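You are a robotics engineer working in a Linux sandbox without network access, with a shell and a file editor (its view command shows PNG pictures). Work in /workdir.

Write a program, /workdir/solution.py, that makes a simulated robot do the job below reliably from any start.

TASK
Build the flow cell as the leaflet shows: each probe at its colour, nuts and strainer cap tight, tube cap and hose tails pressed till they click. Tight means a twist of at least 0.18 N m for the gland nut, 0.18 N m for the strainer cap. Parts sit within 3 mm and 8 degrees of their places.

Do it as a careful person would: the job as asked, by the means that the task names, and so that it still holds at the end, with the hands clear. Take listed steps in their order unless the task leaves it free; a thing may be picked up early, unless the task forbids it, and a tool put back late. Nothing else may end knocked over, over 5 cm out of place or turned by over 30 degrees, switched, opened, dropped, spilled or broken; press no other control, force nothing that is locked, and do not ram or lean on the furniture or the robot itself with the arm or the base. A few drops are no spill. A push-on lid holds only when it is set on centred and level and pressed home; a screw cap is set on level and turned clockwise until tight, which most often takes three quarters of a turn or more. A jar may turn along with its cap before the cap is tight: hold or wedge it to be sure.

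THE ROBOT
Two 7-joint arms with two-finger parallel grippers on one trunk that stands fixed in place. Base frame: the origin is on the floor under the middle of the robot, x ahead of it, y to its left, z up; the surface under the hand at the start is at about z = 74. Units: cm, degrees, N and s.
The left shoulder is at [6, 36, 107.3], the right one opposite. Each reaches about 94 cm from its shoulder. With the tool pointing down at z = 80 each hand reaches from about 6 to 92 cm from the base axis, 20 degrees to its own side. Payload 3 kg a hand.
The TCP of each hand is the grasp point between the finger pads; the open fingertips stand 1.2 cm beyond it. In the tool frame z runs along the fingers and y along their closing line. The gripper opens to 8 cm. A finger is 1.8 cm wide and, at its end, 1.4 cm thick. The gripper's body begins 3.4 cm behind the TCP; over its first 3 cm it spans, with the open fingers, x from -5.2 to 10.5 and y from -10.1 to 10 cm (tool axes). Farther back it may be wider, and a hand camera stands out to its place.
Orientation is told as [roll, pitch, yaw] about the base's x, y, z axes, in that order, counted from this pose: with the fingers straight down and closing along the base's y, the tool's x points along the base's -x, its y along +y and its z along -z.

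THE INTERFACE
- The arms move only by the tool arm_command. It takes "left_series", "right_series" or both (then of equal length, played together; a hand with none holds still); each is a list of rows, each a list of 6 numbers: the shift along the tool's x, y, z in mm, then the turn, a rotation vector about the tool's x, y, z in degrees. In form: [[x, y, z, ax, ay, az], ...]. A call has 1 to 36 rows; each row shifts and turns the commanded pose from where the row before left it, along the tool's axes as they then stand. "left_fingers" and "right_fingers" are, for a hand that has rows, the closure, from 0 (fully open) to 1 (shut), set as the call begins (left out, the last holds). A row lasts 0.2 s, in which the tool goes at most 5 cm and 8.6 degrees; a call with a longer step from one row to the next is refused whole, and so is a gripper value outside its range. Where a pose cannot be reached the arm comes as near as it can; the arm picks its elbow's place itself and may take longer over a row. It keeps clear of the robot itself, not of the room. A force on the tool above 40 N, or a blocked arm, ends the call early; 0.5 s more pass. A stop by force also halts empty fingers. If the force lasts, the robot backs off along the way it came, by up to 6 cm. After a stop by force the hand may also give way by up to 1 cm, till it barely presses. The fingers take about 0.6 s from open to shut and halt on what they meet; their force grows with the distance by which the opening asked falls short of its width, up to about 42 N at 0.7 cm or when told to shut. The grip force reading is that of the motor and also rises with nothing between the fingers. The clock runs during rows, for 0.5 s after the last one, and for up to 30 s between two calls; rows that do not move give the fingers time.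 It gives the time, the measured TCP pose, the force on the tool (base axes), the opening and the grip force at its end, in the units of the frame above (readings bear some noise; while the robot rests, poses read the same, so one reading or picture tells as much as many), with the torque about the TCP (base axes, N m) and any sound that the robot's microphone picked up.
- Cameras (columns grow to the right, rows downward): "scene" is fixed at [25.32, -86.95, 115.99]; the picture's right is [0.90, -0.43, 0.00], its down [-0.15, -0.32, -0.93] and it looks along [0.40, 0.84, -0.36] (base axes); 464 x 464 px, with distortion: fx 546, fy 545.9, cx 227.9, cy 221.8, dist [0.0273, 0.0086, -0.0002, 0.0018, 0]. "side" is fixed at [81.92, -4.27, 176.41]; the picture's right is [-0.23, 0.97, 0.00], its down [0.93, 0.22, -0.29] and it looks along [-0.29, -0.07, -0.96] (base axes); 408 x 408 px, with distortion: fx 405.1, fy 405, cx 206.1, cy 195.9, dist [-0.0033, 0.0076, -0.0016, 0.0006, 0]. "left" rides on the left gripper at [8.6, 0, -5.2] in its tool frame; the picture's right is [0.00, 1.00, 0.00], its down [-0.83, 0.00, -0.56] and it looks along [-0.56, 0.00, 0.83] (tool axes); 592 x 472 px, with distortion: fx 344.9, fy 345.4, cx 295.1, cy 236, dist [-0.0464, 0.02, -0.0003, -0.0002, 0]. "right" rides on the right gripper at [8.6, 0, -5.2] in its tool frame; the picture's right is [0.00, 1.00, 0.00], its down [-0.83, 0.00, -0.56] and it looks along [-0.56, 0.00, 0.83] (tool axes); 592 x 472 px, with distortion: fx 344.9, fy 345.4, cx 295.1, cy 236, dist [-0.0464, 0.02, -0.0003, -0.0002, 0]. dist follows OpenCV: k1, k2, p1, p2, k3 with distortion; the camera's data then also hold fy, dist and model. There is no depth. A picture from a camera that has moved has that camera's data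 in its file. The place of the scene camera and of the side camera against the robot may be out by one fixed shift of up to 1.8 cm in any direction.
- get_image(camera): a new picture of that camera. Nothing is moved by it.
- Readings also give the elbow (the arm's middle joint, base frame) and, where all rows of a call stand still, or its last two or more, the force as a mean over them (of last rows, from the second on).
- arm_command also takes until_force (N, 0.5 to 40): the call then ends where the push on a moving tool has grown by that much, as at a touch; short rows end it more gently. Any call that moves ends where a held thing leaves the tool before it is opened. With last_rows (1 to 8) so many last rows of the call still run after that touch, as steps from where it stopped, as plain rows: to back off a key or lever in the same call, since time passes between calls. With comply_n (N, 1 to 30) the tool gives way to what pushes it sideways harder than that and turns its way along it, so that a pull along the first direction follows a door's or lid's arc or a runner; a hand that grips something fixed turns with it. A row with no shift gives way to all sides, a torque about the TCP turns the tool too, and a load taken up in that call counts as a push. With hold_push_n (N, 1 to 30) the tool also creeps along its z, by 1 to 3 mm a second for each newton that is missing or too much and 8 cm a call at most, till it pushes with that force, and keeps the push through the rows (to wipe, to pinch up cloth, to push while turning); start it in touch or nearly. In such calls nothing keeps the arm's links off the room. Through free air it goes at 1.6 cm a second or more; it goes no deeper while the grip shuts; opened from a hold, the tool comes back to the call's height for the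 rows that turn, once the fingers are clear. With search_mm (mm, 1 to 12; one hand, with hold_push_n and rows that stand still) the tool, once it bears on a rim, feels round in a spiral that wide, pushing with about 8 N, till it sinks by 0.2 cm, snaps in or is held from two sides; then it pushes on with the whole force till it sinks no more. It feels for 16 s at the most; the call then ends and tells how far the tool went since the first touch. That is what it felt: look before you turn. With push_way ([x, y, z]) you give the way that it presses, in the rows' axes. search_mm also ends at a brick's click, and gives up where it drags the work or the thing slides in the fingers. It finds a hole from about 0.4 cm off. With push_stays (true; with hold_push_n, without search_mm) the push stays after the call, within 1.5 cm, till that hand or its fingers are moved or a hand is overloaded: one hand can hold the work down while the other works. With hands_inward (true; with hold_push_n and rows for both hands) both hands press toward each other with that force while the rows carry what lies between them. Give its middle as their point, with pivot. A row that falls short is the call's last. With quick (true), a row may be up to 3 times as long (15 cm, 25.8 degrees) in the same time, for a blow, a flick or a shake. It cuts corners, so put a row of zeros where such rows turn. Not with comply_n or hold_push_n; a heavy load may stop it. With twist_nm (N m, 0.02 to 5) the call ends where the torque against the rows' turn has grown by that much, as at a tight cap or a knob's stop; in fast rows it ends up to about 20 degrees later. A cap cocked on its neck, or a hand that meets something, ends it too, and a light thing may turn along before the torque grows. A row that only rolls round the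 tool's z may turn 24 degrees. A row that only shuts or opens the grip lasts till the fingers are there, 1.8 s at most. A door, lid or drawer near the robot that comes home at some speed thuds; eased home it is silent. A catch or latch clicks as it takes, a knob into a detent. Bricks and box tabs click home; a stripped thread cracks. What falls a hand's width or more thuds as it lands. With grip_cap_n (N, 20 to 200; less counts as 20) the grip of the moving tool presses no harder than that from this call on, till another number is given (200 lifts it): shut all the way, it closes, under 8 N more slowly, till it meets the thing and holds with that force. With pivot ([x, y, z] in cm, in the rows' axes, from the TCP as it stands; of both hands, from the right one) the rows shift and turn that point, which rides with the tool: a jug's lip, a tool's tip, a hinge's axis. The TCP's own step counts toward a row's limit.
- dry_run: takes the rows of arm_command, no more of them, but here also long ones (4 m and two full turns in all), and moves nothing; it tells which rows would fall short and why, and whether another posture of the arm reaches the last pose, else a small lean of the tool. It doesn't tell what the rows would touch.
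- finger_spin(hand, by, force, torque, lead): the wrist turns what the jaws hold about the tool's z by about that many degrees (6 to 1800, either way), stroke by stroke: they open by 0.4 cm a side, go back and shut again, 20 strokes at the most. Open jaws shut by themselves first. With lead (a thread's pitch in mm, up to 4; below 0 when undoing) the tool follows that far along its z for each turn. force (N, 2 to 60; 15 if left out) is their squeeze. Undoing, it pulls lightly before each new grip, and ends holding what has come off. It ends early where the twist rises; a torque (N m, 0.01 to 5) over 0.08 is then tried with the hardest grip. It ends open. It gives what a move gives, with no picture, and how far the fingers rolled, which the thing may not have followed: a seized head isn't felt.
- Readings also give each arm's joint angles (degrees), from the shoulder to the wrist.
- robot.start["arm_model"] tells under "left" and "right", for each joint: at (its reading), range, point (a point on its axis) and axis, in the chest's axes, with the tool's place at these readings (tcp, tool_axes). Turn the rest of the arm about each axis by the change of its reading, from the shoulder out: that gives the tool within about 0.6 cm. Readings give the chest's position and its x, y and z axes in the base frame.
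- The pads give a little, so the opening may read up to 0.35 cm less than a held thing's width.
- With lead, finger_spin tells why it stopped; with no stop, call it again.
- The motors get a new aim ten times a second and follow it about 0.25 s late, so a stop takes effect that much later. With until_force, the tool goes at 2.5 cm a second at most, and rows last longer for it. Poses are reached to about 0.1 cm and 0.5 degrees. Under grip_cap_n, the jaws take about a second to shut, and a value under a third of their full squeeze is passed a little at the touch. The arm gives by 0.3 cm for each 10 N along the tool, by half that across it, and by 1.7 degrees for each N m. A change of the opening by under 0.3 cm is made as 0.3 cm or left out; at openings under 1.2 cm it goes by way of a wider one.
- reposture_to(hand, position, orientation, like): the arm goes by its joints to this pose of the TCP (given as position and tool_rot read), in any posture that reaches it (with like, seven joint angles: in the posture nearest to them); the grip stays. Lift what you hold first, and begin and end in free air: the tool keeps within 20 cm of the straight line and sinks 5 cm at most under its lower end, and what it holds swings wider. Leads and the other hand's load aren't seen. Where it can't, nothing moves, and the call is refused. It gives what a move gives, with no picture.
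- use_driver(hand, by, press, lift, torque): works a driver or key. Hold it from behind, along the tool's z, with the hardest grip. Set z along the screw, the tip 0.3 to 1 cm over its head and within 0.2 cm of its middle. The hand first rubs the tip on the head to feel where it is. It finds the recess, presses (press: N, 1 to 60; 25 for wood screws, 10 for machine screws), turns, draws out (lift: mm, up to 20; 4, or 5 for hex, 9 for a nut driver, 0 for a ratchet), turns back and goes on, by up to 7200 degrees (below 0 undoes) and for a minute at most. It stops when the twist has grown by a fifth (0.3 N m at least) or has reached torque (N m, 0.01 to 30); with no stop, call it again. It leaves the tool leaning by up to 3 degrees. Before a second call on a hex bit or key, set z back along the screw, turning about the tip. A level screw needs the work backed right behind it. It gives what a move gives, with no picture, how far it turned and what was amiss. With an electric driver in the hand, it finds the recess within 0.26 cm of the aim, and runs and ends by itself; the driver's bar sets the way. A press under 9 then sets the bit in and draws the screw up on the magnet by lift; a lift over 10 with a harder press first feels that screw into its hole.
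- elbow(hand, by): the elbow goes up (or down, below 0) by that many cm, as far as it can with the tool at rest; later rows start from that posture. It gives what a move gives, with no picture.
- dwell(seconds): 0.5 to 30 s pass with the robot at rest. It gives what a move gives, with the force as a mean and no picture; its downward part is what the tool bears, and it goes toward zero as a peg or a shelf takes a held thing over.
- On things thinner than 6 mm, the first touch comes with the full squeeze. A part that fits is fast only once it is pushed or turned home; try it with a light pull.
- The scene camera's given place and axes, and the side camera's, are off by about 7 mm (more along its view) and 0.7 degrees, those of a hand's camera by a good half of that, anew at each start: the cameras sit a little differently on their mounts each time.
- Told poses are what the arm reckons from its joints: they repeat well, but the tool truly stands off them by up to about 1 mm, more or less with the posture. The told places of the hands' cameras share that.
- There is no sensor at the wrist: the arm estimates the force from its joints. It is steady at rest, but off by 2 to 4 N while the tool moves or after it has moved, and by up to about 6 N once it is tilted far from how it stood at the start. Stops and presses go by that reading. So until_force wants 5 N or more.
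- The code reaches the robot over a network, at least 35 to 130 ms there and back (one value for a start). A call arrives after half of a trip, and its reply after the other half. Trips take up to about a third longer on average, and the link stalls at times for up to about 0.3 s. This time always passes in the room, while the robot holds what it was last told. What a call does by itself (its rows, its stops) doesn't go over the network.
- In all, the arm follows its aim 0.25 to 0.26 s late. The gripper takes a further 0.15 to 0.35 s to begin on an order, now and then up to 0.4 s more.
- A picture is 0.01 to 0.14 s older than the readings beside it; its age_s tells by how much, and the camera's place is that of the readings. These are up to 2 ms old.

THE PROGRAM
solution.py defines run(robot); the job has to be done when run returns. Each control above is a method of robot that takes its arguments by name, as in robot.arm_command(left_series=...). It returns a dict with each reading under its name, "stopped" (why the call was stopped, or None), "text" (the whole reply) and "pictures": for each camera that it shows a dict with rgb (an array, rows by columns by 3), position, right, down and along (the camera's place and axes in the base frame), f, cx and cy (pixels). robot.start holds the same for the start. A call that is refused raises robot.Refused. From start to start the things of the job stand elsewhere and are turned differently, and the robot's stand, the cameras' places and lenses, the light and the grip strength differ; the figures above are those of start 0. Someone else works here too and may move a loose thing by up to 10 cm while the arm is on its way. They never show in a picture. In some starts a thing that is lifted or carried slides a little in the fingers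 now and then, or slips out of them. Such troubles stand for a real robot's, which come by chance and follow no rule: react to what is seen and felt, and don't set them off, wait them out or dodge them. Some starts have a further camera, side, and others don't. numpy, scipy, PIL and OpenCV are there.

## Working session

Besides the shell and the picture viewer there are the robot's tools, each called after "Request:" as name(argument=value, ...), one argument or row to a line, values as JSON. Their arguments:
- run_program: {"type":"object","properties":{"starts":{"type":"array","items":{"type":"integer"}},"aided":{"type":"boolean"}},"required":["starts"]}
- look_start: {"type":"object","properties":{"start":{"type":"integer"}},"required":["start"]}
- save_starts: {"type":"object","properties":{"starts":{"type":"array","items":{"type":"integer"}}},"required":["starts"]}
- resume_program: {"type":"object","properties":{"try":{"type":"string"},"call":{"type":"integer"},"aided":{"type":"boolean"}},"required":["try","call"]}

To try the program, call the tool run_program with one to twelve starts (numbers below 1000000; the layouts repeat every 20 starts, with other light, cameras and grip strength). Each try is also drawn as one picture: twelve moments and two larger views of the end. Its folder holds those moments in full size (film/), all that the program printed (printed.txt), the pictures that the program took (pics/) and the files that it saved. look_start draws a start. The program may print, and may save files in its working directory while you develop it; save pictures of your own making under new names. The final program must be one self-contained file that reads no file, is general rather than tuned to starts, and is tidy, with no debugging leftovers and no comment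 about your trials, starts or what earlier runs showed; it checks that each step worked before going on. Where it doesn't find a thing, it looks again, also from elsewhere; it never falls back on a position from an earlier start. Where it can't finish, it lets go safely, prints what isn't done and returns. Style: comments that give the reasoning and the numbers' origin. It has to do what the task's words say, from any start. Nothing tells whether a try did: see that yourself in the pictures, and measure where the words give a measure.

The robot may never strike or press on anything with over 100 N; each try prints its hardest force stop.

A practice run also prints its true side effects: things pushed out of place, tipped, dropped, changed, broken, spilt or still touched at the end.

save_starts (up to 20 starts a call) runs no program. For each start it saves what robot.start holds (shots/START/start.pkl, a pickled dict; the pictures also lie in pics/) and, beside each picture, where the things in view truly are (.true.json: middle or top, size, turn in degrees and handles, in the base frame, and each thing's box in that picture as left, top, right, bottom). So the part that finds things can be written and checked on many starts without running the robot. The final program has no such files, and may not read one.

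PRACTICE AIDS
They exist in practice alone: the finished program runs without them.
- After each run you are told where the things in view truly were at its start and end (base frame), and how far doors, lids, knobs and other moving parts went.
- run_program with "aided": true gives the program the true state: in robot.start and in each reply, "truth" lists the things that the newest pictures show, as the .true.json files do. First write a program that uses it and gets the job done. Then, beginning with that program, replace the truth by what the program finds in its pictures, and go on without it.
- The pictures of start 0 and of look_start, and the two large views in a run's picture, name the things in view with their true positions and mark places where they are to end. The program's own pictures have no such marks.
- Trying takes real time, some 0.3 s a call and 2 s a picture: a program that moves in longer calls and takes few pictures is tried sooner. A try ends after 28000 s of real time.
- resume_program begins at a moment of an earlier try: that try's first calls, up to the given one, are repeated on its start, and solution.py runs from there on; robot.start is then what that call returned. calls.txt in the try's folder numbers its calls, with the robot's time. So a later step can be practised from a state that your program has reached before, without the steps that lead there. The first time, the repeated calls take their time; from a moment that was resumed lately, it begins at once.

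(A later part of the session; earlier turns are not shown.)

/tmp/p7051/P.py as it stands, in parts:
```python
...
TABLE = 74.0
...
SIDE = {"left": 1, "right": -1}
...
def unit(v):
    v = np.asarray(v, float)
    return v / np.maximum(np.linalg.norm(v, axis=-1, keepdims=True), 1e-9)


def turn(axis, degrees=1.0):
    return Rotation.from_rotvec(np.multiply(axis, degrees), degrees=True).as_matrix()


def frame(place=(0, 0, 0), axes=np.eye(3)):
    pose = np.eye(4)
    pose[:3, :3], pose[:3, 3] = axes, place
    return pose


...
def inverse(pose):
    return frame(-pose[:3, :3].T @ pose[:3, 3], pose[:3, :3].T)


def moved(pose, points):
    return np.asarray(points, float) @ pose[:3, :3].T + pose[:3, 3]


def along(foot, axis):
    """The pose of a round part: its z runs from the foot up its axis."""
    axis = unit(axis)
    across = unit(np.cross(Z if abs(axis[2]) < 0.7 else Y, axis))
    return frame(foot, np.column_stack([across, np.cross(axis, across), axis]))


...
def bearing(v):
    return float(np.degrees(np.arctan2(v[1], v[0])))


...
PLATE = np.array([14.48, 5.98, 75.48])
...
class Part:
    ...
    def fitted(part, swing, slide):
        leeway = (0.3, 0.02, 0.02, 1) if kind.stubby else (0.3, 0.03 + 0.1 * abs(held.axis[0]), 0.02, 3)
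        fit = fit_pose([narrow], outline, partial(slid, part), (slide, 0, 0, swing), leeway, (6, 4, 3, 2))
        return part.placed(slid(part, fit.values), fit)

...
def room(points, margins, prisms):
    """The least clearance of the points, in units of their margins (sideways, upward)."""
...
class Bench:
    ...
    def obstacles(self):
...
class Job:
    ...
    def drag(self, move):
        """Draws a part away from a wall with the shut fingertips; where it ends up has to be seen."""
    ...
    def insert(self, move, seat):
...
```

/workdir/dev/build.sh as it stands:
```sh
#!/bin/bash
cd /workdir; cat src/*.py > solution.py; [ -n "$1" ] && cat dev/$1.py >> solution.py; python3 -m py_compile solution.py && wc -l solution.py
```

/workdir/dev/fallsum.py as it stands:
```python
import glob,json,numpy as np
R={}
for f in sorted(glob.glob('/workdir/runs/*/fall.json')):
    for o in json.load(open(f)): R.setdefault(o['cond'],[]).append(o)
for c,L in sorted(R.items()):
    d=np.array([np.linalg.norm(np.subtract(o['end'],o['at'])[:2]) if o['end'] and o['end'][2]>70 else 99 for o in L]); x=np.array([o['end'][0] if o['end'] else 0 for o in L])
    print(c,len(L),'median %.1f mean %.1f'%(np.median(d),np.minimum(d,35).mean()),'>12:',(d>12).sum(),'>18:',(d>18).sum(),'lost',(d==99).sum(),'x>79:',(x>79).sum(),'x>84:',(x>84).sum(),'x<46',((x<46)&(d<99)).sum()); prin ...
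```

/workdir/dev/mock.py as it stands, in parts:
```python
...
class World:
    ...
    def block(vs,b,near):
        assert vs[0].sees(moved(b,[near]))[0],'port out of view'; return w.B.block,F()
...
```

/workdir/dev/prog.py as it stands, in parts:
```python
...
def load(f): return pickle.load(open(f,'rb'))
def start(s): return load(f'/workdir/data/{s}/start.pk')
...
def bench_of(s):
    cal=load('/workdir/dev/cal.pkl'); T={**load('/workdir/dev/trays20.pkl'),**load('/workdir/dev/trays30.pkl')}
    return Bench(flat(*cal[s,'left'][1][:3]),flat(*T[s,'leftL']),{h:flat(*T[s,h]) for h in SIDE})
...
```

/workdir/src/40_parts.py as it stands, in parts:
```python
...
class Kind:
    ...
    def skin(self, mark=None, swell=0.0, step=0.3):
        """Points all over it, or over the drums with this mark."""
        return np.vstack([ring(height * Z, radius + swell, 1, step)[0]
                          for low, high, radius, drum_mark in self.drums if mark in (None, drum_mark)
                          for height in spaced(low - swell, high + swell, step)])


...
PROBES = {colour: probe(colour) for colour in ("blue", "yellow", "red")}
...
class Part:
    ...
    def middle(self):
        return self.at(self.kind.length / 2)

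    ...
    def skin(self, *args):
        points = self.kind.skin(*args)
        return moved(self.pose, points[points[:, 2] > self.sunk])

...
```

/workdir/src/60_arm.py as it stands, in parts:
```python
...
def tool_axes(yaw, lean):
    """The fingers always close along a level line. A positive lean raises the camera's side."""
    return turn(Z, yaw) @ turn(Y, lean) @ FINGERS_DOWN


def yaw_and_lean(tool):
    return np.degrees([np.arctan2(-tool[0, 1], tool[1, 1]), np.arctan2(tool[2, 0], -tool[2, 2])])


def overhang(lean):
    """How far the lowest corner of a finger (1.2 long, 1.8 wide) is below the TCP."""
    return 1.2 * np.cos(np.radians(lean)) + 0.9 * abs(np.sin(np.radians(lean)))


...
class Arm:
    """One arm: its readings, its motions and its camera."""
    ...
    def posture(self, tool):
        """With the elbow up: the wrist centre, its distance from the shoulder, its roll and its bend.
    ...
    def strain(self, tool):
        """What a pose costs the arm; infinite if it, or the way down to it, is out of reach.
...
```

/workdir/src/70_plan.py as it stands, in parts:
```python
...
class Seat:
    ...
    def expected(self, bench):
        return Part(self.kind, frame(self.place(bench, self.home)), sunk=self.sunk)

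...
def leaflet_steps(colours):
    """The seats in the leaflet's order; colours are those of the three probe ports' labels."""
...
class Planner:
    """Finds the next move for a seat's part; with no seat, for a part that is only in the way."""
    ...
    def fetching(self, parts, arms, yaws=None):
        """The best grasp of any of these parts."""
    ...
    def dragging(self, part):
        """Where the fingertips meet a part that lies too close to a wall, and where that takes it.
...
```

Request:
run_program(
  starts=[1020,1021,1022,1023,1024,1025,1026,1027],
  aided=true,
)

```text
start 1020: the program ran to its end; ended at 44 s after 22 calls; force stops 0; side effects: none; picture: runs/020_start1020/film.png
truly, at the start (base frame, cm): flow cell block middle [61.1, -15.5, 76.9], turned -176.0 degrees; probe seal middle [73.4, 14.3, 74.8], turned -16.0 degrees; acidity probe middle [68.1, 23.0, 78.9], turned -90.0 degrees; probe seal middle [73.3, 20.2, 74.8], turned -6.0 degrees; oxygen probe middle [68.1, 16.0, 78.9], turned -90.0 degrees; probe seal middle [50.1, 14.3, 74.8], turned -169.0 degrees; conductivity probe middle [68.1, 30.0, 78.9], turned -90.0 degrees; strainer screen middle [56.8, -46.7, 77.2], turned -89.0 degrees; sight tube middle [70.0, -39.7, 79.3], turned -100.0 degrees; meter float middle [62.6, -41.9, 75.4], turned 70.0 degrees; gland nut middle [53.4, 24.8, 75.8], turned -176.0 degrees; gland nut middle [61.5, 23.0, 75.8], turned -90.0 degrees; gland nut middle [61.5, 16.0, 75.8], turned -90.0 degrees; strainer cap middle [64.3, -34.1, 76.1], turned -100.0 degrees; tube cap middle [66.7, -47.8, 75.2], turned 179.0 degrees; hose tail middle [57.5, -27.5, 75.4], turned -160.0 degrees
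truly, at the end (base frame, cm): flow cell block middle [61.1, -15.5, 76.9], turned -176.0 degrees; probe seal middle [73.4, 14.3, 74.8], turned -16.0 degrees; acidity probe middle [67.8, 9.8, 78.4], turned -90.0 degrees; probe seal middle [73.3, 20.2, 74.8], turned -6.0 degrees; oxygen probe middle [59.8, -5.0, 78.4], turned -90.0 degrees; probe seal middle [50.1, 14.3, 74.8], turned -169.0 degrees; conductivity probe middle [63.7, 3.5, 75.0], turned -1.0 degrees; strainer screen middle [56.8, -46.7, 77.2], turned -89.0 degrees; sight tube middle [70.0, -39.7, 79.3], turned -100.0 degrees; meter float middle [62.6, -41.9, 75.4], turned 70.0 degrees; gland nut middle [53.4, 24.8, 75.8], turned -176.0 degrees; gland nut middle [61.5, 23.0, 75.8], turned -90.0 degrees; gland nut middle [61.5, 16.0, 75.8], turned -90.0 degrees; strainer cap middle [64.3, -34.1, 76.1], turned -100.0 degrees; tube cap middle [66.7, -47.8, 75.2], turned 179.0 degrees; hose tail middle [57.5, -27.5, 75.4], turned -160.0 degrees
oxyg [59.5, -5.9, 86.3] [59.8, -5.0, 78.4]
acid [67.7, 7.4, 85.3] [67.8, 9.8, 78.4]
cond [64.9, 8.7, 85.3] [63.7, 3.5, 75.0]

start 1021: the program ran to its end; ended at 43 s after 22 calls; force stops 0; side effects: fc probe2 on the floor; picture: runs/020_start1021/film.png
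truly, at the start (base frame, cm): flow cell block middle [65.9, 3.2, 76.9], turned 79.0 degrees; probe seal middle [49.3, 45.8, 74.8], turned 51.0 degrees; acidity probe middle [69.0, 33.0, 78.9], turned -87.0 degrees; probe seal middle [53.4, 37.6, 75.3], turned -151.0 degrees; oxygen probe middle [69.4, 26.0, 78.9], turned -87.0 degrees; probe seal middle [56.2, 25.4, 75.3], turned -87.0 degrees; conductivity probe middle [68.7, 40.0, 78.9], turned -87.0 degrees; strainer screen middle [72.1, -31.6, 77.2], turned 103.0 degrees; sight tube middle [70.5, -26.7, 79.3], turned -86.0 degrees; meter float middle [62.4, -35.7, 75.4], turned -178.0 degrees; gland nut middle [59.1, 41.4, 75.8], turned 98.0 degrees; gland nut middle [62.4, 32.7, 75.8], turned -87.0 degrees; gland nut middle [61.0, 25.0, 75.8], turned 77.0 degrees; strainer cap middle [60.7, -19.6, 76.1], turned 167.0 degrees; tube cap middle [60.1, -27.5, 75.2], turned -174.0 degrees; hose tail middle [55.3, -16.8, 75.5], turned -133.0 degrees
truly, at the end (base frame, cm): flow cell block middle [65.9, 3.2, 76.9], turned 79.0 degrees; probe seal middle [49.3, 45.8, 74.8], turned 51.0 degrees; acidity probe middle [69.1, 33.0, 78.9], turned -76.0 degrees; probe seal middle [53.5, 37.6, 75.3], turned -151.0 degrees; oxygen probe middle [63.3, 23.9, 75.5], turned 113.0 degrees; probe seal middle [56.2, 25.3, 75.3], turned -87.0 degrees; conductivity probe middle [39.8, 21.9, 1.0], turned 163.0 degrees; strainer screen middle [72.1, -31.6, 77.2], turned 103.0 degrees; sight tube middle [70.5, -26.7, 79.3], turned -86.0 degrees; meter float middle [62.4, -35.7, 75.4], turned -178.0 degrees; gland nut middle [59.2, 41.4, 75.8], turned 98.0 degrees; gland nut middle [62.5, 32.6, 75.8], turned -87.0 degrees; gland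 nut middle [60.8, 25.3, 75.8], turned 79.0 degrees; strainer cap middle [60.7, -19.6, 76.1], turned 167.0 degrees; tube cap middle [60.1, -27.5, 75.2], turned -174.0 degrees; hose tail middle [55.3, -16.8, 75.5], turned -133.0 degrees
oxyg [67.5, 16.6, 89.0] [63.3, 23.9, 75.5]
acid [66.3, 11.3, 89.0] [69.1, 33.0, 78.9]
cond [65.1, 9.1, 89.0] [39.8, 21.9, 1.0]

start 1022: the program ran to its end; ended at 41 s after 22 calls; force stops 0; side effects: none; picture: runs/020_start1022/film.png
truly, at the start (base frame, cm): flow cell block middle [57.7, -5.6, 76.9], turned 171.0 degrees; probe seal middle [56.4, 19.1, 75.3], turned -65.0 degrees; acidity probe middle [67.2, 22.0, 78.9], turned -89.0 degrees; probe seal middle [56.4, 36.4, 74.8], turned 155.0 degrees; oxygen probe middle [67.3, 15.0, 78.9], turned -89.0 degrees; probe seal middle [51.3, 19.0, 75.3], turned 88.0 degrees; conductivity probe middle [67.1, 29.0, 78.9], turned -89.0 degrees; strainer screen middle [68.9, -35.1, 77.2], turned 12.0 degrees; sight tube middle [68.3, -39.3, 79.3], turned -86.0 degrees; meter float middle [57.3, -38.7, 75.4], turned -111.0 degrees; gland nut middle [61.7, 31.5, 75.8], turned -73.0 degrees; gland nut middle [60.6, 21.9, 75.8], turned -89.0 degrees; gland nut middle [62.0, 16.8, 75.8], turned -18.0 degrees; strainer cap middle [60.0, -33.1, 76.1], turned -50.0 degrees; tube cap middle [60.5, -44.7, 75.2], turned -163.0 degrees; hose tail middle [55.0, -24.5, 74.9], turned -85.0 degrees
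truly, at the end (base frame, cm): flow cell block middle [57.7, -5.6, 76.9], turned 171.0 degrees; probe seal middle [56.4, 19.1, 75.3], turned -65.0 degrees; acidity probe middle [72.1, -24.7, 75.0], turned 116.0 degrees; probe seal middle [56.4, 36.4, 74.8], turned 155.0 degrees; oxygen probe middle [64.9, 11.3, 75.7], turned -34.0 degrees; probe seal middle [51.3, 19.0, 75.3], turned 88.0 degrees; conductivity probe middle [59.8, 12.5, 78.9], turned -89.0 degrees; strainer screen middle [68.9, -35.1, 77.2], turned 12.0 degrees; sight tube middle [68.3, -39.3, 79.3], turned -86.0 degrees; meter float middle [57.3, -38.7, 75.4], turned -111.0 degrees; gland nut middle [61.7, 31.5, 75.8], turned -73.0 degrees; gland nut middle [60.6, 21.9, 75.8], turned -89.0 degrees; gland nut middle [62.0, 16.8, 75.8], turned -18.0 degrees; strainer cap middle [60.0, -33.1, 76.1], turned -50.0 degrees; tube cap middle [60.5, -44.7, 75.2], turned -163.0 degrees; hose tail middle [55.0, -24.5, 74.9], turned -85.0 degrees
oxyg [64.9, 9.6, 85.3] [64.9, 11.3, 75.7]
acid [63.5, -7.5, 89.0] [72.1, -24.7, 75.0]
cond [59.0, 10.8, 85.3] [59.8, 12.5, 78.9]

start 1023: the program ran to its end; ended at 45 s after 22 calls; force stops 0; side effects: none; picture: runs/020_start1023/film.png
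truly, at the start (base frame, cm): flow cell block middle [70.0, -6.0, 76.9], turned -89.0 degrees; probe seal middle [68.7, 22.4, 75.3], turned -117.0 degrees; acidity probe middle [73.1, 23.0, 78.9], turned -90.0 degrees; probe seal middle [57.4, 36.2, 74.8], turned 26.0 degrees; oxygen probe middle [73.1, 16.0, 78.9], turned -90.0 degrees; probe seal middle [72.8, 36.4, 74.8], turned 141.0 degrees; conductivity probe middle [73.1, 30.0, 78.9], turned -90.0 degrees; strainer screen middle [74.7, -43.6, 77.2], turned -13.0 degrees; sight tube middle [75.0, -36.6, 79.3], turned -88.0 degrees; meter float middle [65.3, -30.9, 75.4], turned 23.0 degrees; gland nut middle [67.9, 31.4, 75.8], turned 73.0 degrees; gland nut middle [62.3, 25.2, 75.8], turned -18.0 degrees; gland nut middle [67.2, 14.5, 75.8], turned 144.0 degrees; strainer cap middle [71.7, -30.5, 76.1], turned 145.0 degrees; tube cap middle [68.6, -40.3, 75.2], turned -88.0 degrees; hose tail middle [61.4, -27.1, 75.4], turned 177.0 degrees
truly, at the end (base frame, cm): flow cell block middle [70.0, -6.0, 76.9], turned -89.0 degrees; probe seal middle [68.7, 22.4, 75.3], turned -118.0 degrees; acidity probe middle [83.0, 0.5, 75.0], turned -123.0 degrees; probe seal middle [57.4, 36.2, 74.8], turned 26.0 degrees; oxygen probe middle [87.7, -1.0, 75.0], turned 173.0 degrees; probe seal middle [72.8, 36.4, 74.8], turned 141.0 degrees; conductivity probe middle [85.8, -5.3, 75.4], turned 178.0 degrees; strainer screen middle [74.7, -43.6, 77.2], turned -13.0 degrees; sight tube middle [75.0, -36.6, 79.3], turned -88.0 degrees; meter float middle [65.3, -30.9, 75.4], turned 23.0 degrees; gland nut middle [67.9, 31.4, 75.8], turned 73.0 degrees; gland nut middle [62.3, 25.2, 75.8], turned -19.0 degrees; gland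 nut middle [67.2, 14.5, 75.8], turned 144.0 degrees; strainer cap middle [71.7, -30.5, 76.1], turned 145.0 degrees; tube cap middle [68.6, -40.3, 75.2], turned -88.0 degrees; hose tail middle [61.4, -27.1, 75.4], turned 177.0 degrees
oxyg [71.4, 3.6, 89.0] [87.7, -1.0, 75.0]
acid [71.8, -0.3, 89.0] [83.0, 0.5, 75.0]
cond [71.1, -4.1, 89.0] [85.8, -5.3, 75.4]

start 1024: the program ran to its end; ended at 46 s after 22 calls; force stops 0; side effects: fc probe2 on the floor; picture: runs/020_start1024/film.png
truly, at the start (base frame, cm): flow cell block middle [66.2, -6.0, 76.9], turned -89.0 degrees; probe seal middle [54.7, 10.1, 74.8], turned 148.0 degrees; acidity probe middle [73.1, 23.0, 78.9], turned -90.0 degrees; probe seal middle [75.0, 8.3, 74.8], turned 171.0 degrees; oxygen probe middle [73.1, 16.0, 78.9], turned -90.0 degrees; probe seal middle [74.0, 26.3, 75.3], turned -172.0 degrees; conductivity probe middle [73.1, 30.0, 78.9], turned -90.0 degrees; strainer screen middle [60.4, -47.0, 77.2], turned -140.0 degrees; sight tube middle [70.8, -38.7, 79.3], turned -95.0 degrees; meter float middle [57.6, -32.3, 75.4], turned -163.0 degrees; gland nut middle [66.5, 30.0, 75.8], turned -90.0 degrees; gland nut middle [66.5, 23.0, 75.8], turned -90.0 degrees; gland nut middle [65.2, 13.2, 75.8], turned -113.0 degrees; strainer cap middle [62.3, -31.3, 76.1], turned -177.0 degrees; tube cap middle [66.0, -39.0, 75.2], turned -82.0 degrees; hose tail middle [56.7, -23.9, 74.9], turned 176.0 degrees
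truly, at the end (base frame, cm): flow cell block middle [66.2, -6.0, 76.9], turned -89.0 degrees; probe seal middle [54.7, 10.1, 74.8], turned 148.0 degrees; acidity probe middle [76.0, 1.7, 75.3], turned -82.0 degrees; probe seal middle [75.0, 8.3, 74.8], turned 171.0 degrees; oxygen probe middle [64.0, 3.7, 79.1], turned 121.0 degrees; probe seal middle [74.0, 26.3, 75.3], turned -172.0 degrees; conductivity probe middle [12.1, -22.5, 1.0], turned 123.0 degrees; strainer screen middle [60.4, -47.0, 77.2], turned -140.0 degrees; sight tube middle [70.8, -38.7, 79.3], turned -95.0 degrees; meter float middle [57.6, -32.3, 75.4], turned -163.0 degrees; gland nut middle [66.5, 30.0, 75.8], turned -90.0 degrees; gland nut middle [66.5, 23.0, 75.8], turned -90.0 degrees; gland nut middle [65.2, 13.2, 75.8], turned -113.0 degrees; strainer cap middle [62.3, -31.3, 76.1], turned -177.0 degrees; tube cap middle [66.0, -39.0, 75.2], turned -82.0 degrees; hose tail middle [56.7, -23.9, 74.9], turned 176.0 degrees
oxyg [68.4, 3.6, 89.0] [64.0, 3.7, 79.1]
acid [69.2, -0.3, 89.0] [76.0, 1.7, 75.3]
cond [67.5, -4.1, 89.0] [12.1, -22.5, 1.0]

start 1025: the program ran to its end; ended at 45 s after 22 calls; force stops 0; side effects: fc probe1 on the floor; picture: runs/020_start1025/film.png
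truly, at the start (base frame, cm): flow cell block middle [57.0, -4.6, 76.9], turned 32.0 degrees; probe seal middle [50.0, 24.2, 74.8], turned 25.0 degrees; acidity probe middle [68.1, 28.0, 78.9], turned -90.0 degrees; probe seal middle [73.2, 27.7, 74.8], turned 40.0 degrees; oxygen probe middle [68.1, 21.0, 78.9], turned -90.0 degrees; probe seal middle [73.2, 15.9, 74.8], turned -91.0 degrees; conductivity probe middle [68.1, 35.0, 78.9], turned -90.0 degrees; strainer screen middle [66.5, -40.5, 77.2], turned -137.0 degrees; sight tube middle [65.6, -32.3, 79.3], turned -88.0 degrees; meter float middle [60.6, -43.4, 75.4], turned 179.0 degrees; gland nut middle [53.6, 43.3, 75.3], turned -46.0 degrees; gland nut middle [61.5, 30.0, 75.8], turned -172.0 degrees; gland nut middle [63.6, 21.3, 75.8], turned 134.0 degrees; strainer cap middle [59.8, -24.7, 76.1], turned -129.0 degrees; tube cap middle [59.1, -36.0, 75.2], turned -88.0 degrees; hose tail middle [52.0, -22.8, 75.4], turned -57.0 degrees
truly, at the end (base frame, cm): flow cell block middle [57.0, -4.6, 76.9], turned 32.0 degrees; probe seal middle [50.0, 24.2, 74.8], turned 25.0 degrees; acidity probe middle [54.8, 0.2, 79.8], turned -90.0 degrees; probe seal middle [73.2, 27.7, 74.8], turned 40.0 degrees; oxygen probe middle [36.5, 1.6, 1.0], turned 126.0 degrees; probe seal middle [73.2, 15.9, 74.8], turned -91.0 degrees; conductivity probe middle [54.8, 11.0, 75.0], turned -13.0 degrees; strainer screen middle [66.5, -40.5, 77.2], turned -137.0 degrees; sight tube middle [65.6, -32.3, 79.3], turned -88.0 degrees; meter float middle [60.6, -43.4, 75.4], turned 179.0 degrees; gland nut middle [53.6, 43.3, 75.3], turned -46.0 degrees; gland nut middle [61.5, 30.0, 75.8], turned -172.0 degrees; gland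 nut middle [63.6, 21.3, 75.8], turned 134.0 degrees; strainer cap middle [59.8, -24.7, 76.1], turned -129.0 degrees; tube cap middle [59.1, -36.0, 75.2], turned -88.0 degrees; hose tail middle [52.0, -22.8, 75.4], turned -57.0 degrees
oxyg [56.5, -3.8, 89.0] [36.5, 1.6, 1.0]
acid [54.7, 0.1, 89.0] [54.8, 0.2, 79.8]
cond [64.0, 12.5, 85.3] [54.8, 11.0, 75.0]

start 1026: the program ran to its end; ended at 45 s after 22 calls; force stops 0; side effects: none; picture: runs/020_start1026/film.png
truly, at the start (base frame, cm): flow cell block middle [70.4, 3.0, 76.9], turned -90.0 degrees; probe seal middle [61.7, 23.7, 75.3], turned 125.0 degrees; acidity probe middle [73.1, 33.0, 78.9], turned -90.0 degrees; probe seal middle [59.5, 46.4, 74.8], turned 20.0 degrees; oxygen probe middle [73.1, 26.0, 78.9], turned -90.0 degrees; probe seal middle [61.9, 19.6, 74.8], turned -88.0 degrees; conductivity probe middle [73.1, 40.0, 78.9], turned -90.0 degrees; strainer screen middle [57.4, -16.4, 77.2], turned -46.0 degrees; sight tube middle [73.1, -27.0, 79.3], turned -90.0 degrees; meter float middle [73.2, -33.2, 75.4], turned 161.0 degrees; gland nut middle [66.5, 40.0, 75.8], turned -90.0 degrees; gland nut middle [68.8, 33.0, 75.8], turned -94.0 degrees; gland nut middle [66.5, 26.0, 75.8], turned -90.0 degrees; strainer cap middle [70.7, -20.4, 76.1], turned -105.0 degrees; tube cap middle [65.9, -27.0, 75.2], turned 84.0 degrees; hose tail middle [59.9, -20.0, 76.7], turned -90.0 degrees
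truly, at the end (base frame, cm): flow cell block middle [70.4, 3.0, 76.9], turned -90.0 degrees; probe seal middle [61.7, 23.7, 75.3], turned 124.0 degrees; acidity probe middle [61.3, 14.1, 75.4], turned -89.0 degrees; probe seal middle [59.5, 46.4, 74.8], turned 20.0 degrees; oxygen probe middle [71.6, 0.4, 82.8], turned -90.0 degrees; probe seal middle [61.9, 19.6, 74.8], turned -88.0 degrees; conductivity probe middle [68.7, 23.5, 75.6], turned -32.0 degrees; strainer screen middle [57.4, -16.4, 77.2], turned -46.0 degrees; sight tube middle [73.1, -27.0, 79.3], turned -90.0 degrees; meter float middle [73.2, -33.2, 75.4], turned 161.0 degrees; gland nut middle [66.5, 40.0, 75.8], turned -90.0 degrees; gland nut middle [68.8, 33.0, 75.8], turned -94.0 degrees; gland nut middle [66.5, 26.0, 75.8], turned -90.0 degrees; strainer cap middle [70.7, -20.4, 76.1], turned -105.0 degrees; tube cap middle [65.9, -27.0, 75.2], turned 84.0 degrees; hose tail middle [59.9, -20.0, 76.7], turned -90.0 degrees
oxyg [71.6, 0.9, 89.0] [71.6, 0.4, 82.8]
acid [71.7, 12.7, 89.0] [61.3, 14.1, 75.4]
cond [72.6, 28.3, 85.3] [68.7, 23.5, 75.6]

start 1027: the program ran to its end; ended at 42 s after 22 calls; force stops 0; side effects: none; picture: runs/020_start1027/film.png
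truly, at the start (base frame, cm): flow cell block middle [59.9, 6.8, 76.9], turned 170.0 degrees; probe seal middle [50.1, 25.6, 75.3], turned 158.0 degrees; acidity probe middle [66.3, 32.4, 78.9], turned -94.0 degrees; probe seal middle [73.3, 39.0, 74.8], turned 41.0 degrees; oxygen probe middle [65.8, 25.4, 78.9], turned -94.0 degrees; probe seal middle [55.6, 34.7, 75.3], turned -36.0 degrees; conductivity probe middle [66.9, 39.4, 78.9], turned -94.0 degrees; strainer screen middle [54.0, -26.4, 77.2], turned 103.0 degrees; sight tube middle [69.8, -24.0, 79.3], turned -94.0 degrees; meter float middle [63.8, -14.0, 75.4], turned -168.0 degrees; gland nut middle [60.3, 39.9, 75.8], turned -94.0 degrees; gland nut middle [59.7, 32.9, 75.8], turned -94.0 degrees; gland nut middle [60.7, 24.6, 75.8], turned 12.0 degrees; strainer cap middle [68.3, -18.7, 76.1], turned -52.0 degrees; tube cap middle [60.8, -26.4, 75.2], turned 179.0 degrees; hose tail middle [49.0, -16.0, 74.9], turned 164.0 degrees
truly, at the end (base frame, cm): flow cell block middle [59.9, 6.8, 76.9], turned 170.0 degrees; probe seal middle [50.1, 25.6, 75.3], turned 158.0 degrees; acidity probe middle [63.6, 26.8, 75.5], turned -148.0 degrees; probe seal middle [73.3, 39.0, 74.8], turned 41.0 degrees; oxygen probe middle [52.1, 11.6, 77.1], turned 32.0 degrees; probe seal middle [55.6, 34.7, 75.3], turned -36.0 degrees; conductivity probe middle [61.3, 22.4, 75.5], turned 66.0 degrees; strainer screen middle [54.0, -26.4, 77.2], turned 103.0 degrees; sight tube middle [69.8, -24.0, 79.3], turned -94.0 degrees; meter float middle [63.8, -14.0, 75.4], turned -168.0 degrees; gland nut middle [60.3, 39.9, 75.8], turned -94.0 degrees; gland nut middle [59.7, 32.9, 75.8], turned -94.0 degrees; gland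 nut middle [60.6, 25.4, 75.8], turned 19.0 degrees; strainer cap middle [68.3, -18.7, 76.1], turned -52.0 degrees; tube cap middle [60.8, -26.4, 75.2], turned 179.0 degrees; hose tail middle [49.0, -16.0, 74.9], turned 164.0 degrees
oxyg [54.8, 8.4, 89.0] [52.1, 11.6, 77.1]
acid [66.2, 26.5, 85.3] [63.6, 26.8, 75.5]
cond [62.9, 20.7, 85.3] [61.3, 22.4, 75.5]
```

```bash
cd /workdir; python3 dev/fallsum.py
```

```text
A 24 median 9.2 mean 11.5 >12: 8 >18: 2 lost 1 x>79: 5 x>84: 1 x<46 1
   [ 1  3  4  4  5  5  7  8  8  8  9  9  9 10 12 12 12 14 16 16 18 18 33 99]
D 24 median 6.6 mean 10.7 >12: 7 >18: 5 lost 3 x>79: 3 x>84: 2 x<46 0
   [ 0  0  1  2  2  2  2  3  4  4  5  6  7  8  9 10 11 15 17 19 22 99 99 99]
```

```bash
cd /workdir; dev/build.sh hook; cat dev/t51.py; python3 - <<'EOF'
import sys; sys.path.insert(0,'dev')
from prog import *
for s in range(20,40):
    b=bench_of(s); print(s, b.leaflet[:2,3], round(bearing(b.leaflet[:3,0])), 'block', b.block[:2,3], round(bearing(b.block[:3,0])))
EOF
```

```text
2451 solution.py
from replay import *
st=load('data/20/start.pk')
for R,n,kind in (('141',731,TAIL),('140',160,SEAL),('124',185,PROBES['red'])):
    v=look('016_start'+R,n); b=v.bench; arms=[Arm(None,h,dict(st)) for h in SIDE]
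    part=min((p for p in b.loose if p.kind is kind),key=lambda p:norm(p.middle-{'141':(76.2,-4.1,75),'140':(52,-13.7,76),'124':(82.8,-13.6,75)}[R]))
    seat=[s for s in v.seats if s.kind is kind][-1]; pl=Planner(arms,b,seat); t0=time.time()
    m=pl.fetching([part],arms); print(R,part.middle,'fetch',m.cost,m.arm and (m.arm.name,yaw_and_lean(m.tool),endwise(m.held)),'%.1fs'%(time.time()-t0))
    t0=time.time(); print('  blockers',[p.kind.name for p in pl.blockers([part])] if not m.arm else '-','%.1fs'%(time.time()-t0))
    t0=time.time(); m=pl.dragging(part); print('  drag',m.cost,m.arm and (m.arm.name,m.tool[:3,3],yaw_and_lean(m.tool),m.part.middle-part.middle),'%.1fs'%(time.time()-t0))
    if m.arm:
        b2=replace(b,loose=[q for q in b.loose if q is not part]+[m.part]); m=Planner(arms,b2,seat).fetching([m.part],arms); print('  then',m.cost,m.arm and yaw_and_lean(m.tool))
        for k in range(3):
            if m.arm: break
            part=b2.loose[-1]; t0=time.time(); m=Planner(arms,b2,seat).dragging(part); print('  drag',m.cost,m.arm and (m.arm.name,m.tool[:3,3],yaw_and_lean(m.tool),m.part.middle-part.middle),'%.1fs'%(time.time()-t0))
            if not m.arm: break
            b2=replace(b2,loose=b2.loose[:-1]+[m.part]); m=Planner(arms,b2,seat).fetching([m.part],arms); print('  then',m.cost,m.arm and yaw_and_lean(m.tool))
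20 [78.1  -5.03] -1 block [ 61.04 -15.3 ] -176
21 [80.03 13.28] -8 block [65.85  3.3 ] 79
22 [78.44 -1.47] 1 block [57.62 -5.58] 171
23 [ 86.82 -12.06] -10 block [69.91 -6.06] -89
24 [ 85.46 -15.76] 14 block [66.23 -6.02] -89
25 [79.69  6.01] -10 block [57.06 -4.62] 32
26 [81.46  2.79] -4 block [70.3   3.01] -90
27 [79.74  5.76] 2 block [59.98  6.79] 171
28 [82.64 -7.05] -2 block [59.44 -4.58] -143
29 [83.14 10.73] 12 block [57.9   7.68] 50
30 [79.34  1.92] 0 block [58.88  8.57] 26
31 [ 82.52 -11.8 ] 7 block [53.91 -6.64] -108
32 [ 83.62 -10.15] -2 block [67.67 -6.71] -93
33 [83.98 16.6 ] 4 block [69.9  13.85] -83
34 [ 79.24 -11.58] -1 block [61.21 -5.89] -133
35 [88.11  3.37] -7 block [65.61 -1.24] -24
36 [82.71  5.07] 2 block [59.75  3.64] -173
37 [ 77.43 -12.11] 2 block [58.41 -0.52] 3
38 [ 88.14 -11.2 ] 1 block [69.57 -7.95] -90
39 [80.04 12.88] -9 block [65.27  3.27] -105
```

```bash
cd /workdir; cat > dev/t64.py <<'EOF'
from prog import *
st=load('data/20/start.pk'); arm=Arm(None,'left',dict(st))
for y in (0,4,8,12,20):
    out=[]
    for lean in (-27,-12,0,24,36,48,56,62):
        best=(0,)
        for yaw in range(-180,180,5):
            ax=tool_axes(yaw,lean); touch=np.array([-0.9*np.sign(lean),0,1.2])
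            for x in np.arange(96,70,-.25):
                t=frame(np.array([x,y,75.5])-ax@touch,ax)
                if x<=best[0]: break
                if arm.strain(t)<np.inf: best=(x,yaw,round(arm.posture(t)[3]),round(arm.posture(t)[2])); break
        out.append((lean,)+tuple(float(b) for b in best))
    print(y,*out)
EOF
python3 dev/t64.py; grep -h "FORCED DRAG\|>> drag" runs/01[78]*/log.txt | cut -c1-200 | head -40
```

```text
0 (-27, 83.75, -35.0, 40.0, -15.0) (-12, 79.5, -40.0, 59.0, -16.0) (0, 76.0, -180.0, 72.0, -153.0) (24, 83.0, 145.0, 44.0, -194.0) (36, 85.5, 150.0, 29.0, -191.0) (48, 86.5, 165.0, 15.0, -153.0) (56, 86.75, 175.0, 17.0, -116.0) (62, 86.75, -180.0, 21.0, -94.0)
4 (-27, 85.5, -35.0, 41.0, -19.0) (-12, 81.25, -40.0, 59.0, -19.0) (0, 78.0, -180.0, 72.0, -156.0) (24, 84.75, 150.0, 44.0, -191.0) (36, 87.25, 155.0, 28.0, -187.0) (48, 88.25, 170.0, 16.0, -147.0) (56, 88.5, 175.0, 15.0, -124.0) (62, 88.5, -180.0, 18.0, -99.0)
8 (-27, 87.0, -30.0, 41.0, -16.0) (-12, 83.0, -25.0, 58.0, -6.0) (0, 79.5, -180.0, 71.0, -159.0) (24, 86.25, 155.0, 43.0, -188.0) (36, 88.75, 155.0, 29.0, -192.0) (48, 89.75, 170.0, 15.0, -155.0) (56, 89.75, -180.0, 17.0, -117.0) (62, 90.0, -180.0, 16.0, -106.0)
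12 (-27, 88.25, -30.0, 41.0, -20.0) (-12, 84.25, -30.0, 59.0, -15.0) (0, 81.0, -180.0, 72.0, -162.0) (24, 87.75, 160.0, 44.0, -185.0) (36, 90.0, 160.0, 29.0, -188.0) (48, 91.0, 175.0, 16.0, -149.0) (56, 91.0, -180.0, 15.0, -125.0) (62, 91.25, -175.0, 18.0, -100.0)
20 (-27, 90.25, -20.0, 41.0, -14.0) (-12, 86.25, -25.0, 59.0, -16.0) (0, 83.0, -180.0, 71.0, -168.0) (24, 89.5, -180.0, 44.0, -165.0) (36, 91.75, -180.0, 30.0, -160.0) (48, 92.75, -180.0, 16.0, -149.0) (56, 93.0, -175.0, 14.0, -126.0) (62, 93.0, -170.0, 18.0, -100.0)
 244  485.8 >> drag [-13.0 left [51.12 -1.59 78.24] [-105.   12.] gap0.0]
 293  629.8 ## FORCED DRAG top <seal [58.42 53.5  74.15] ax[-0.01 -0.01  1.  ] sh0.89> <seal [54.42 53.5  74.15] ax[-0.01 -0.01  1.  ] sh0.89>
 293  629.8 >> drag [-63.7 left [58.79 53.49 76.57] [-0.  0.] gap0.0]
 648 1232.5 ## FORCED DRAG behind <screen [ 64.86 -30.34  75.4 ] ax[ 0.65 -0.76 -0.04] sh0.49> <screen [ 62.86 -33.8   75.4 ] ax[ 0.65 -0.76 -0.04] sh0.49>
 648 1232.5 >> drag [-7.9 right [ 68.08 -29.86  75.92] [60. 12.] gap0.0]
 787 1503.3 ## FORCED DRAG top <float [ 50.76 -19.69  74.05] ax[-0.01  0.    1.  ] sh0.78> <float [ 47.3  -17.69  74.05] ax[-0.01  0.    1.  ] sh0.78>
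 787 1503.3 >> drag [-59.5 left [ 50.97 -19.81  76.66] [-60.   0.] gap0.0]
 835 1590.0 ## FORCED DRAG behind <tube cap [ 60.95 -44.65  74.53] ax[-0.01  0.    1.  ] sh0.84> <tube cap [ 64.95 -44.65  74.53] ax[-0.01  0.    1.  ] sh0.84>
 835 1590.0 >> drag [-47.3 right [ 57.78 -44.64  75.96] [-30.   0.] gap0.0]
  57  137.3 ## FORCED DRAG behind <seal [63.8  38.64 74.12] ax[-0.01 -0.    1.  ] sh0.91> <seal [63.8  42.64 74.12] ax[-0.01 -0.    1.  ] sh0.91>
  57  137.3 >> drag [-74.7 left [63.79 36.   75.56] [-90.   0.] gap0.0]
  87  190.1 ## FORCED DRAG top <seal [69.82 20.09 75.43] ax[0.34 0.94 0.01] sh0.87> <seal [69.82 24.09 75.43] ax[0.34 0.94 0.01] sh0.87>
  87  190.1 >> drag [97.0 right [70.12 20.46 77.4 ] [-180.   36.] gap0.0]
 157  278.5 ## FORCED DRAG top <blue probe [58.48  8.89 75.38] ax[-0.62 -0.78 -0.06] sh0.82> <blue probe [55.01 10.89 75.38] ax[-0.62 -0.78 -0.06] sh0.82>
 157  278.5 >> drag [-37.0 left [56.1  5.2 76.9] [-90.   0.] gap0.0]
 451  751.4 ## FORCED DRAG behind <strainer cap [ 59.89 -24.59  74.56] ax[-0. -0.  1.] sh0.87> <strainer cap [ 57.89 -28.06  74.56] ax[-0. -0.  1.] sh0.87>
 451  751.4 >> drag [-45.4 right [ 61.64 -22.19  76.16] [90. 12.] gap0.0]
 707 1245.8 >> drag [-2.5 right [67.24 -6.82 76.21] [135.  12.] gap0.0]
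 719 1300.2 >> drag [-12.9 right [67.21 -7.08 76.22] [135.  12.] gap0.0]
 984 1803.2 ## FORCED DRAG top <hose tail [ 52.62 -20.61  75.72] ax[ 0.57 -0.81 -0.13] sh0.76> <hose tail [ 56.08 -22.61  75.72] ax[ 0.57 -0.81 -0.13] sh0.76>
 984 1803.2 >> drag [-4.2 left [ 54.08 -22.5   77.41] [-30. -12.] gap0.0]
 420 1232.2 ## FORCED DRAG top <nut [61.07 23.2  74.59] ax[-0.02 -0.    1.  ] sh0.79> <nut [57.61 21.2  74.59] ax[-0.02 -0.    1.  ] sh0.79>
 420 1232.2 >> drag [-39.1 left [61.68 23.56 78.01] [-30.   0.] gap0.0]
 589 1567.6 >> drag [-0.8 right [50.69 -8.91 80.07] [135.  24.] gap0.0]
 766 1976.1 ## FORCED DRAG top <screen [67.53  7.97 76.06] ax[-0.8  -0.6   0.09] sh0.42> <screen [65.53 11.44 76.06] ax[-0.8  -0.6   0.09] sh0.42>
 766 1976.1 >> drag [5.3 right [65.61  6.   78.53] [165.  36.] gap0.0]
 157  280.3 >> drag [-1.0 left [79.1   2.77 77.09] [-165.   36.] gap0.0]
 238  437.1 ## FORCED DRAG top <red probe [72.38  3.53 75.33] ax[-0.79  0.61 -0.06] sh0.88> <red probe [74.38  0.07 75.33] ax[-0.79  0.61 -0.06] sh0.88>
 238  437.1 >> drag [-39.4 left [68.65  6.65 76.88] [-45.   0.] gap0.0]
 627 1073.1 ## FORCED DRAG behind <hose tail [ 69.64 -21.63  74.97] ax[ 0.94  0.34 -0.06] sh0.83> <hose tail [ 67.64 -18.16  74.97] ax[ 0.94  0.34 -0.06] sh0.83>
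 627 1073.1 >> drag [-61.4 right [ 73.06 -23.23  75.4 ] [30.  0.] gap0.0]
  80  165.7 ## FORCED DRAG top <seal [58.51  8.15 74.05] ax[-0.02  0.01  1.  ] sh0.85> <seal [55.05  6.15 74.05] ax[-0.02  0.01  1.  ] sh0.85>
  80  165.7 >> drag [-33.7 left [58.83  8.35 76.47] [-90.   0.] gap0.0]
 790 1596.1 ## FORCED DRAG behind <float [ 68.05 -36.3   75.19] ax[0.83 0.55 0.01] sh0.78> <float [ 66.05 -32.83  75.19] ax[0.83 0.55 0.01] sh0.78>
 790 1596.1 >> drag [-18.4 right [ 68.93 -36.01  76.56] [60.  0.] gap0.0]
 162  339.4 ## FORCED DRAG top <seal [51.   43.46 74.04] ax[-0.02 -0.    1.  ] sh0.85> <seal [55.   43.46 74.04] ax[-0.02 -0.    1.  ] sh0.85>
 162  339.4 >> drag [-63.3 left [50.6  43.46 76.45] [-15.   0.] gap0.0]
 226  434.8 ## FORCED DRAG top <blue probe [65.32  6.6  75.35] ax[-1.    0.   -0.05] sh0.65> <blue probe [65.32 10.6  75.35] ax[-1.    0.   -0.05] sh0.65>
 226  434.8 >> drag [42.4 right [60.87  6.15 76.95] [90.  0.] gap0.0]
 260  526.3 >> drag [28.2 left [60.36  8.21 76.88] [-75.   0.] gap0.0]
```

```bash
cd /workdir; cat > dev/t65.py <<'EOF'
# fallen probes in awkward places: is there a grasp, or a chain of drags that leads to one?
from prog import *
st=load('data/20/start.pk'); K=PROBES['red']; lo,hi=int(sys.argv[1]),int(sys.argv[2]); which=sys.argv[3].split(',') if len(sys.argv)>3 else None
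def lying(mid,heading,floor=TABLE):
    ax=turn(Z,heading)[:,0]*.9985+Z*-.055*-1*0+Z*0; ax=unit(ax+Z*.055); mid=np.array([*mid[:2],floor+1.0]); return Part(K,along(mid-4.45*ax,ax))
for s in range(lo,hi):
    b=bench_of(s); rng=np.random.default_rng(s); seats=leaflet_steps(['blue','yellow','red'])
    for q in seats[:5]: b.fitted[q]=q.expected(b)
    by=moved(inverse(b.leaflet),b.block[:3,3])[1]; ly=bearing(b.leaflet[:3,0]); bw=bearing(b.block[:3,0]); cases=[]
    for dy in (-8,0,8): cases.append(('foot',lying(moved(b.leaflet,(-1.0,np.clip(by+dy,-18,18),0)),ly+rng.choice([90,-90]))))
    a=rng.choice([-1,1])*rng.uniform(30,70); cases.append(('slant',lying(moved(b.leaflet,(-.7-4.45*np.cos(np.radians(a)),np.clip(by+rng.uniform(-8,8),-18,18),0)),ly+a+rng.choice([0,180]))))
    for side in (1,-1): cases.append(('side',lying(moved(b.block,(rng.uniform(-10,10),side*7.0,0)),bw+rng.choice([0,180]))))
    cases.append(('plate',lying(moved(b.block,(rng.uniform(-5,5),rng.choice([-2.5,-4]),0)),bw+rng.choice([0,180]),PLATE[2])))
    cases.append(('plate2',lying(moved(b.block,(rng.uniform(-8,8),4.5,0)),bw+rng.choice([0,180]),PLATE[2])))
    for name,part in cases:
        if which and name not in which: continue
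        ob=b.obstacles(); sk=part.skin()
        if room(sk+.15*Z,(.01,.01),np.array([o for o in ob[1:] if o[4]+o[5]<0 or True]))<=0 and name in('side','slant') and abs(moved(inverse(b.block),part.middle)[1])<6: continue
        arms=[Arm(None,h,dict(st)) for h in SIDE]; out=[]; t0=time.time(); ok=False; p=part
        for k in range(5):
            b.loose=[p]; pl=Planner(arms,b,seats[5]); m=pl.fetching([p],arms)
            if m.arm: out.append('grasp %.0f'%m.cost); ok=True; break
            if k==4: break
            m=pl.dragging(p)
            if not m.arm: out.append('stuck'); break
            out.append('drag(%s %.0f z%.1f)'%((m.part.middle-p.middle)[:2].round(0),yaw_and_lean(m.tool)[1],(m.tool[2,3]-overhang(yaw_and_lean(m.tool)[1])-p.middle[2]))); p=m.part
        print(s,name.ljust(6),part.middle[:2].round(0),'OK  ' if ok else 'FAIL',*out,'%.0fs'%(time.time()-t0),flush=True)
EOF
(timeout 570 python3 dev/t65.py 20 30 > /tmp/a0 2>&1 & timeout 570 python3 dev/t65.py 30 40 > /tmp/a1 2>&1; wait); cat /tmp/a0 /tmp/a1 > /tmp/base65; awk '{print $2, ($0 ~ /FAIL/ ? "fail" : $0 ~ /drag/ ? "dragok" : "direct")}' /tmp/base65 | sort | uniq -c; grep FAIL /tmp/base65 | cut -c1-150
```

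```text
     11 foot dragok
      7 foot fail
      1 plate dragok
      3 plate fail
      4 plate2 fail
      8 side dragok
      1 side fail
      3 slant direct
20 foot   [ 77. -23.] FAIL stuck 17s
20 foot   [ 77. -16.] FAIL stuck 15s
20 foot   [77. -8.] FAIL stuck 14s
20 plate2 [ 59. -20.] FAIL drag([3. 2.] 0 z-0.5) stuck 35s
21 foot   [78. 10.] FAIL drag([0. 4.] 36 z0.7) drag([-2. -3.] 36 z0.7) drag([0. 4.] 0 z0.7) drag([0. 4.] 0 z0.7) 67s
21 side   [72.  0.] FAIL stuck 28s
21 plate  [69.  7.] FAIL drag([-3. -2.] 0 z-0.5) stuck 42s
21 plate2 [61. -1.] FAIL drag([ 0. -4.] 48 z-0.5) stuck 44s
22 foot   [ 78. -13.] FAIL drag([2. 3.] 36 z-0.5) stuck 23s
22 foot   [77. -5.] FAIL stuck 15s
30 foot   [78. 17.] FAIL stuck 11s
30 plate  [59.  6.] FAIL drag([2. 3.] 36 z-0.5) stuck 41s
30 plate2 [53. 11.] FAIL drag([-2. -3.] 36 z-0.5) stuck 43s
31 plate  [ 50. -10.] FAIL drag([3. 2.] 0 z-0.5) stuck 42s
31 plate2 [58. -9.] FAIL drag([-2.  3.] 0 z-0.5) stuck 42s
```

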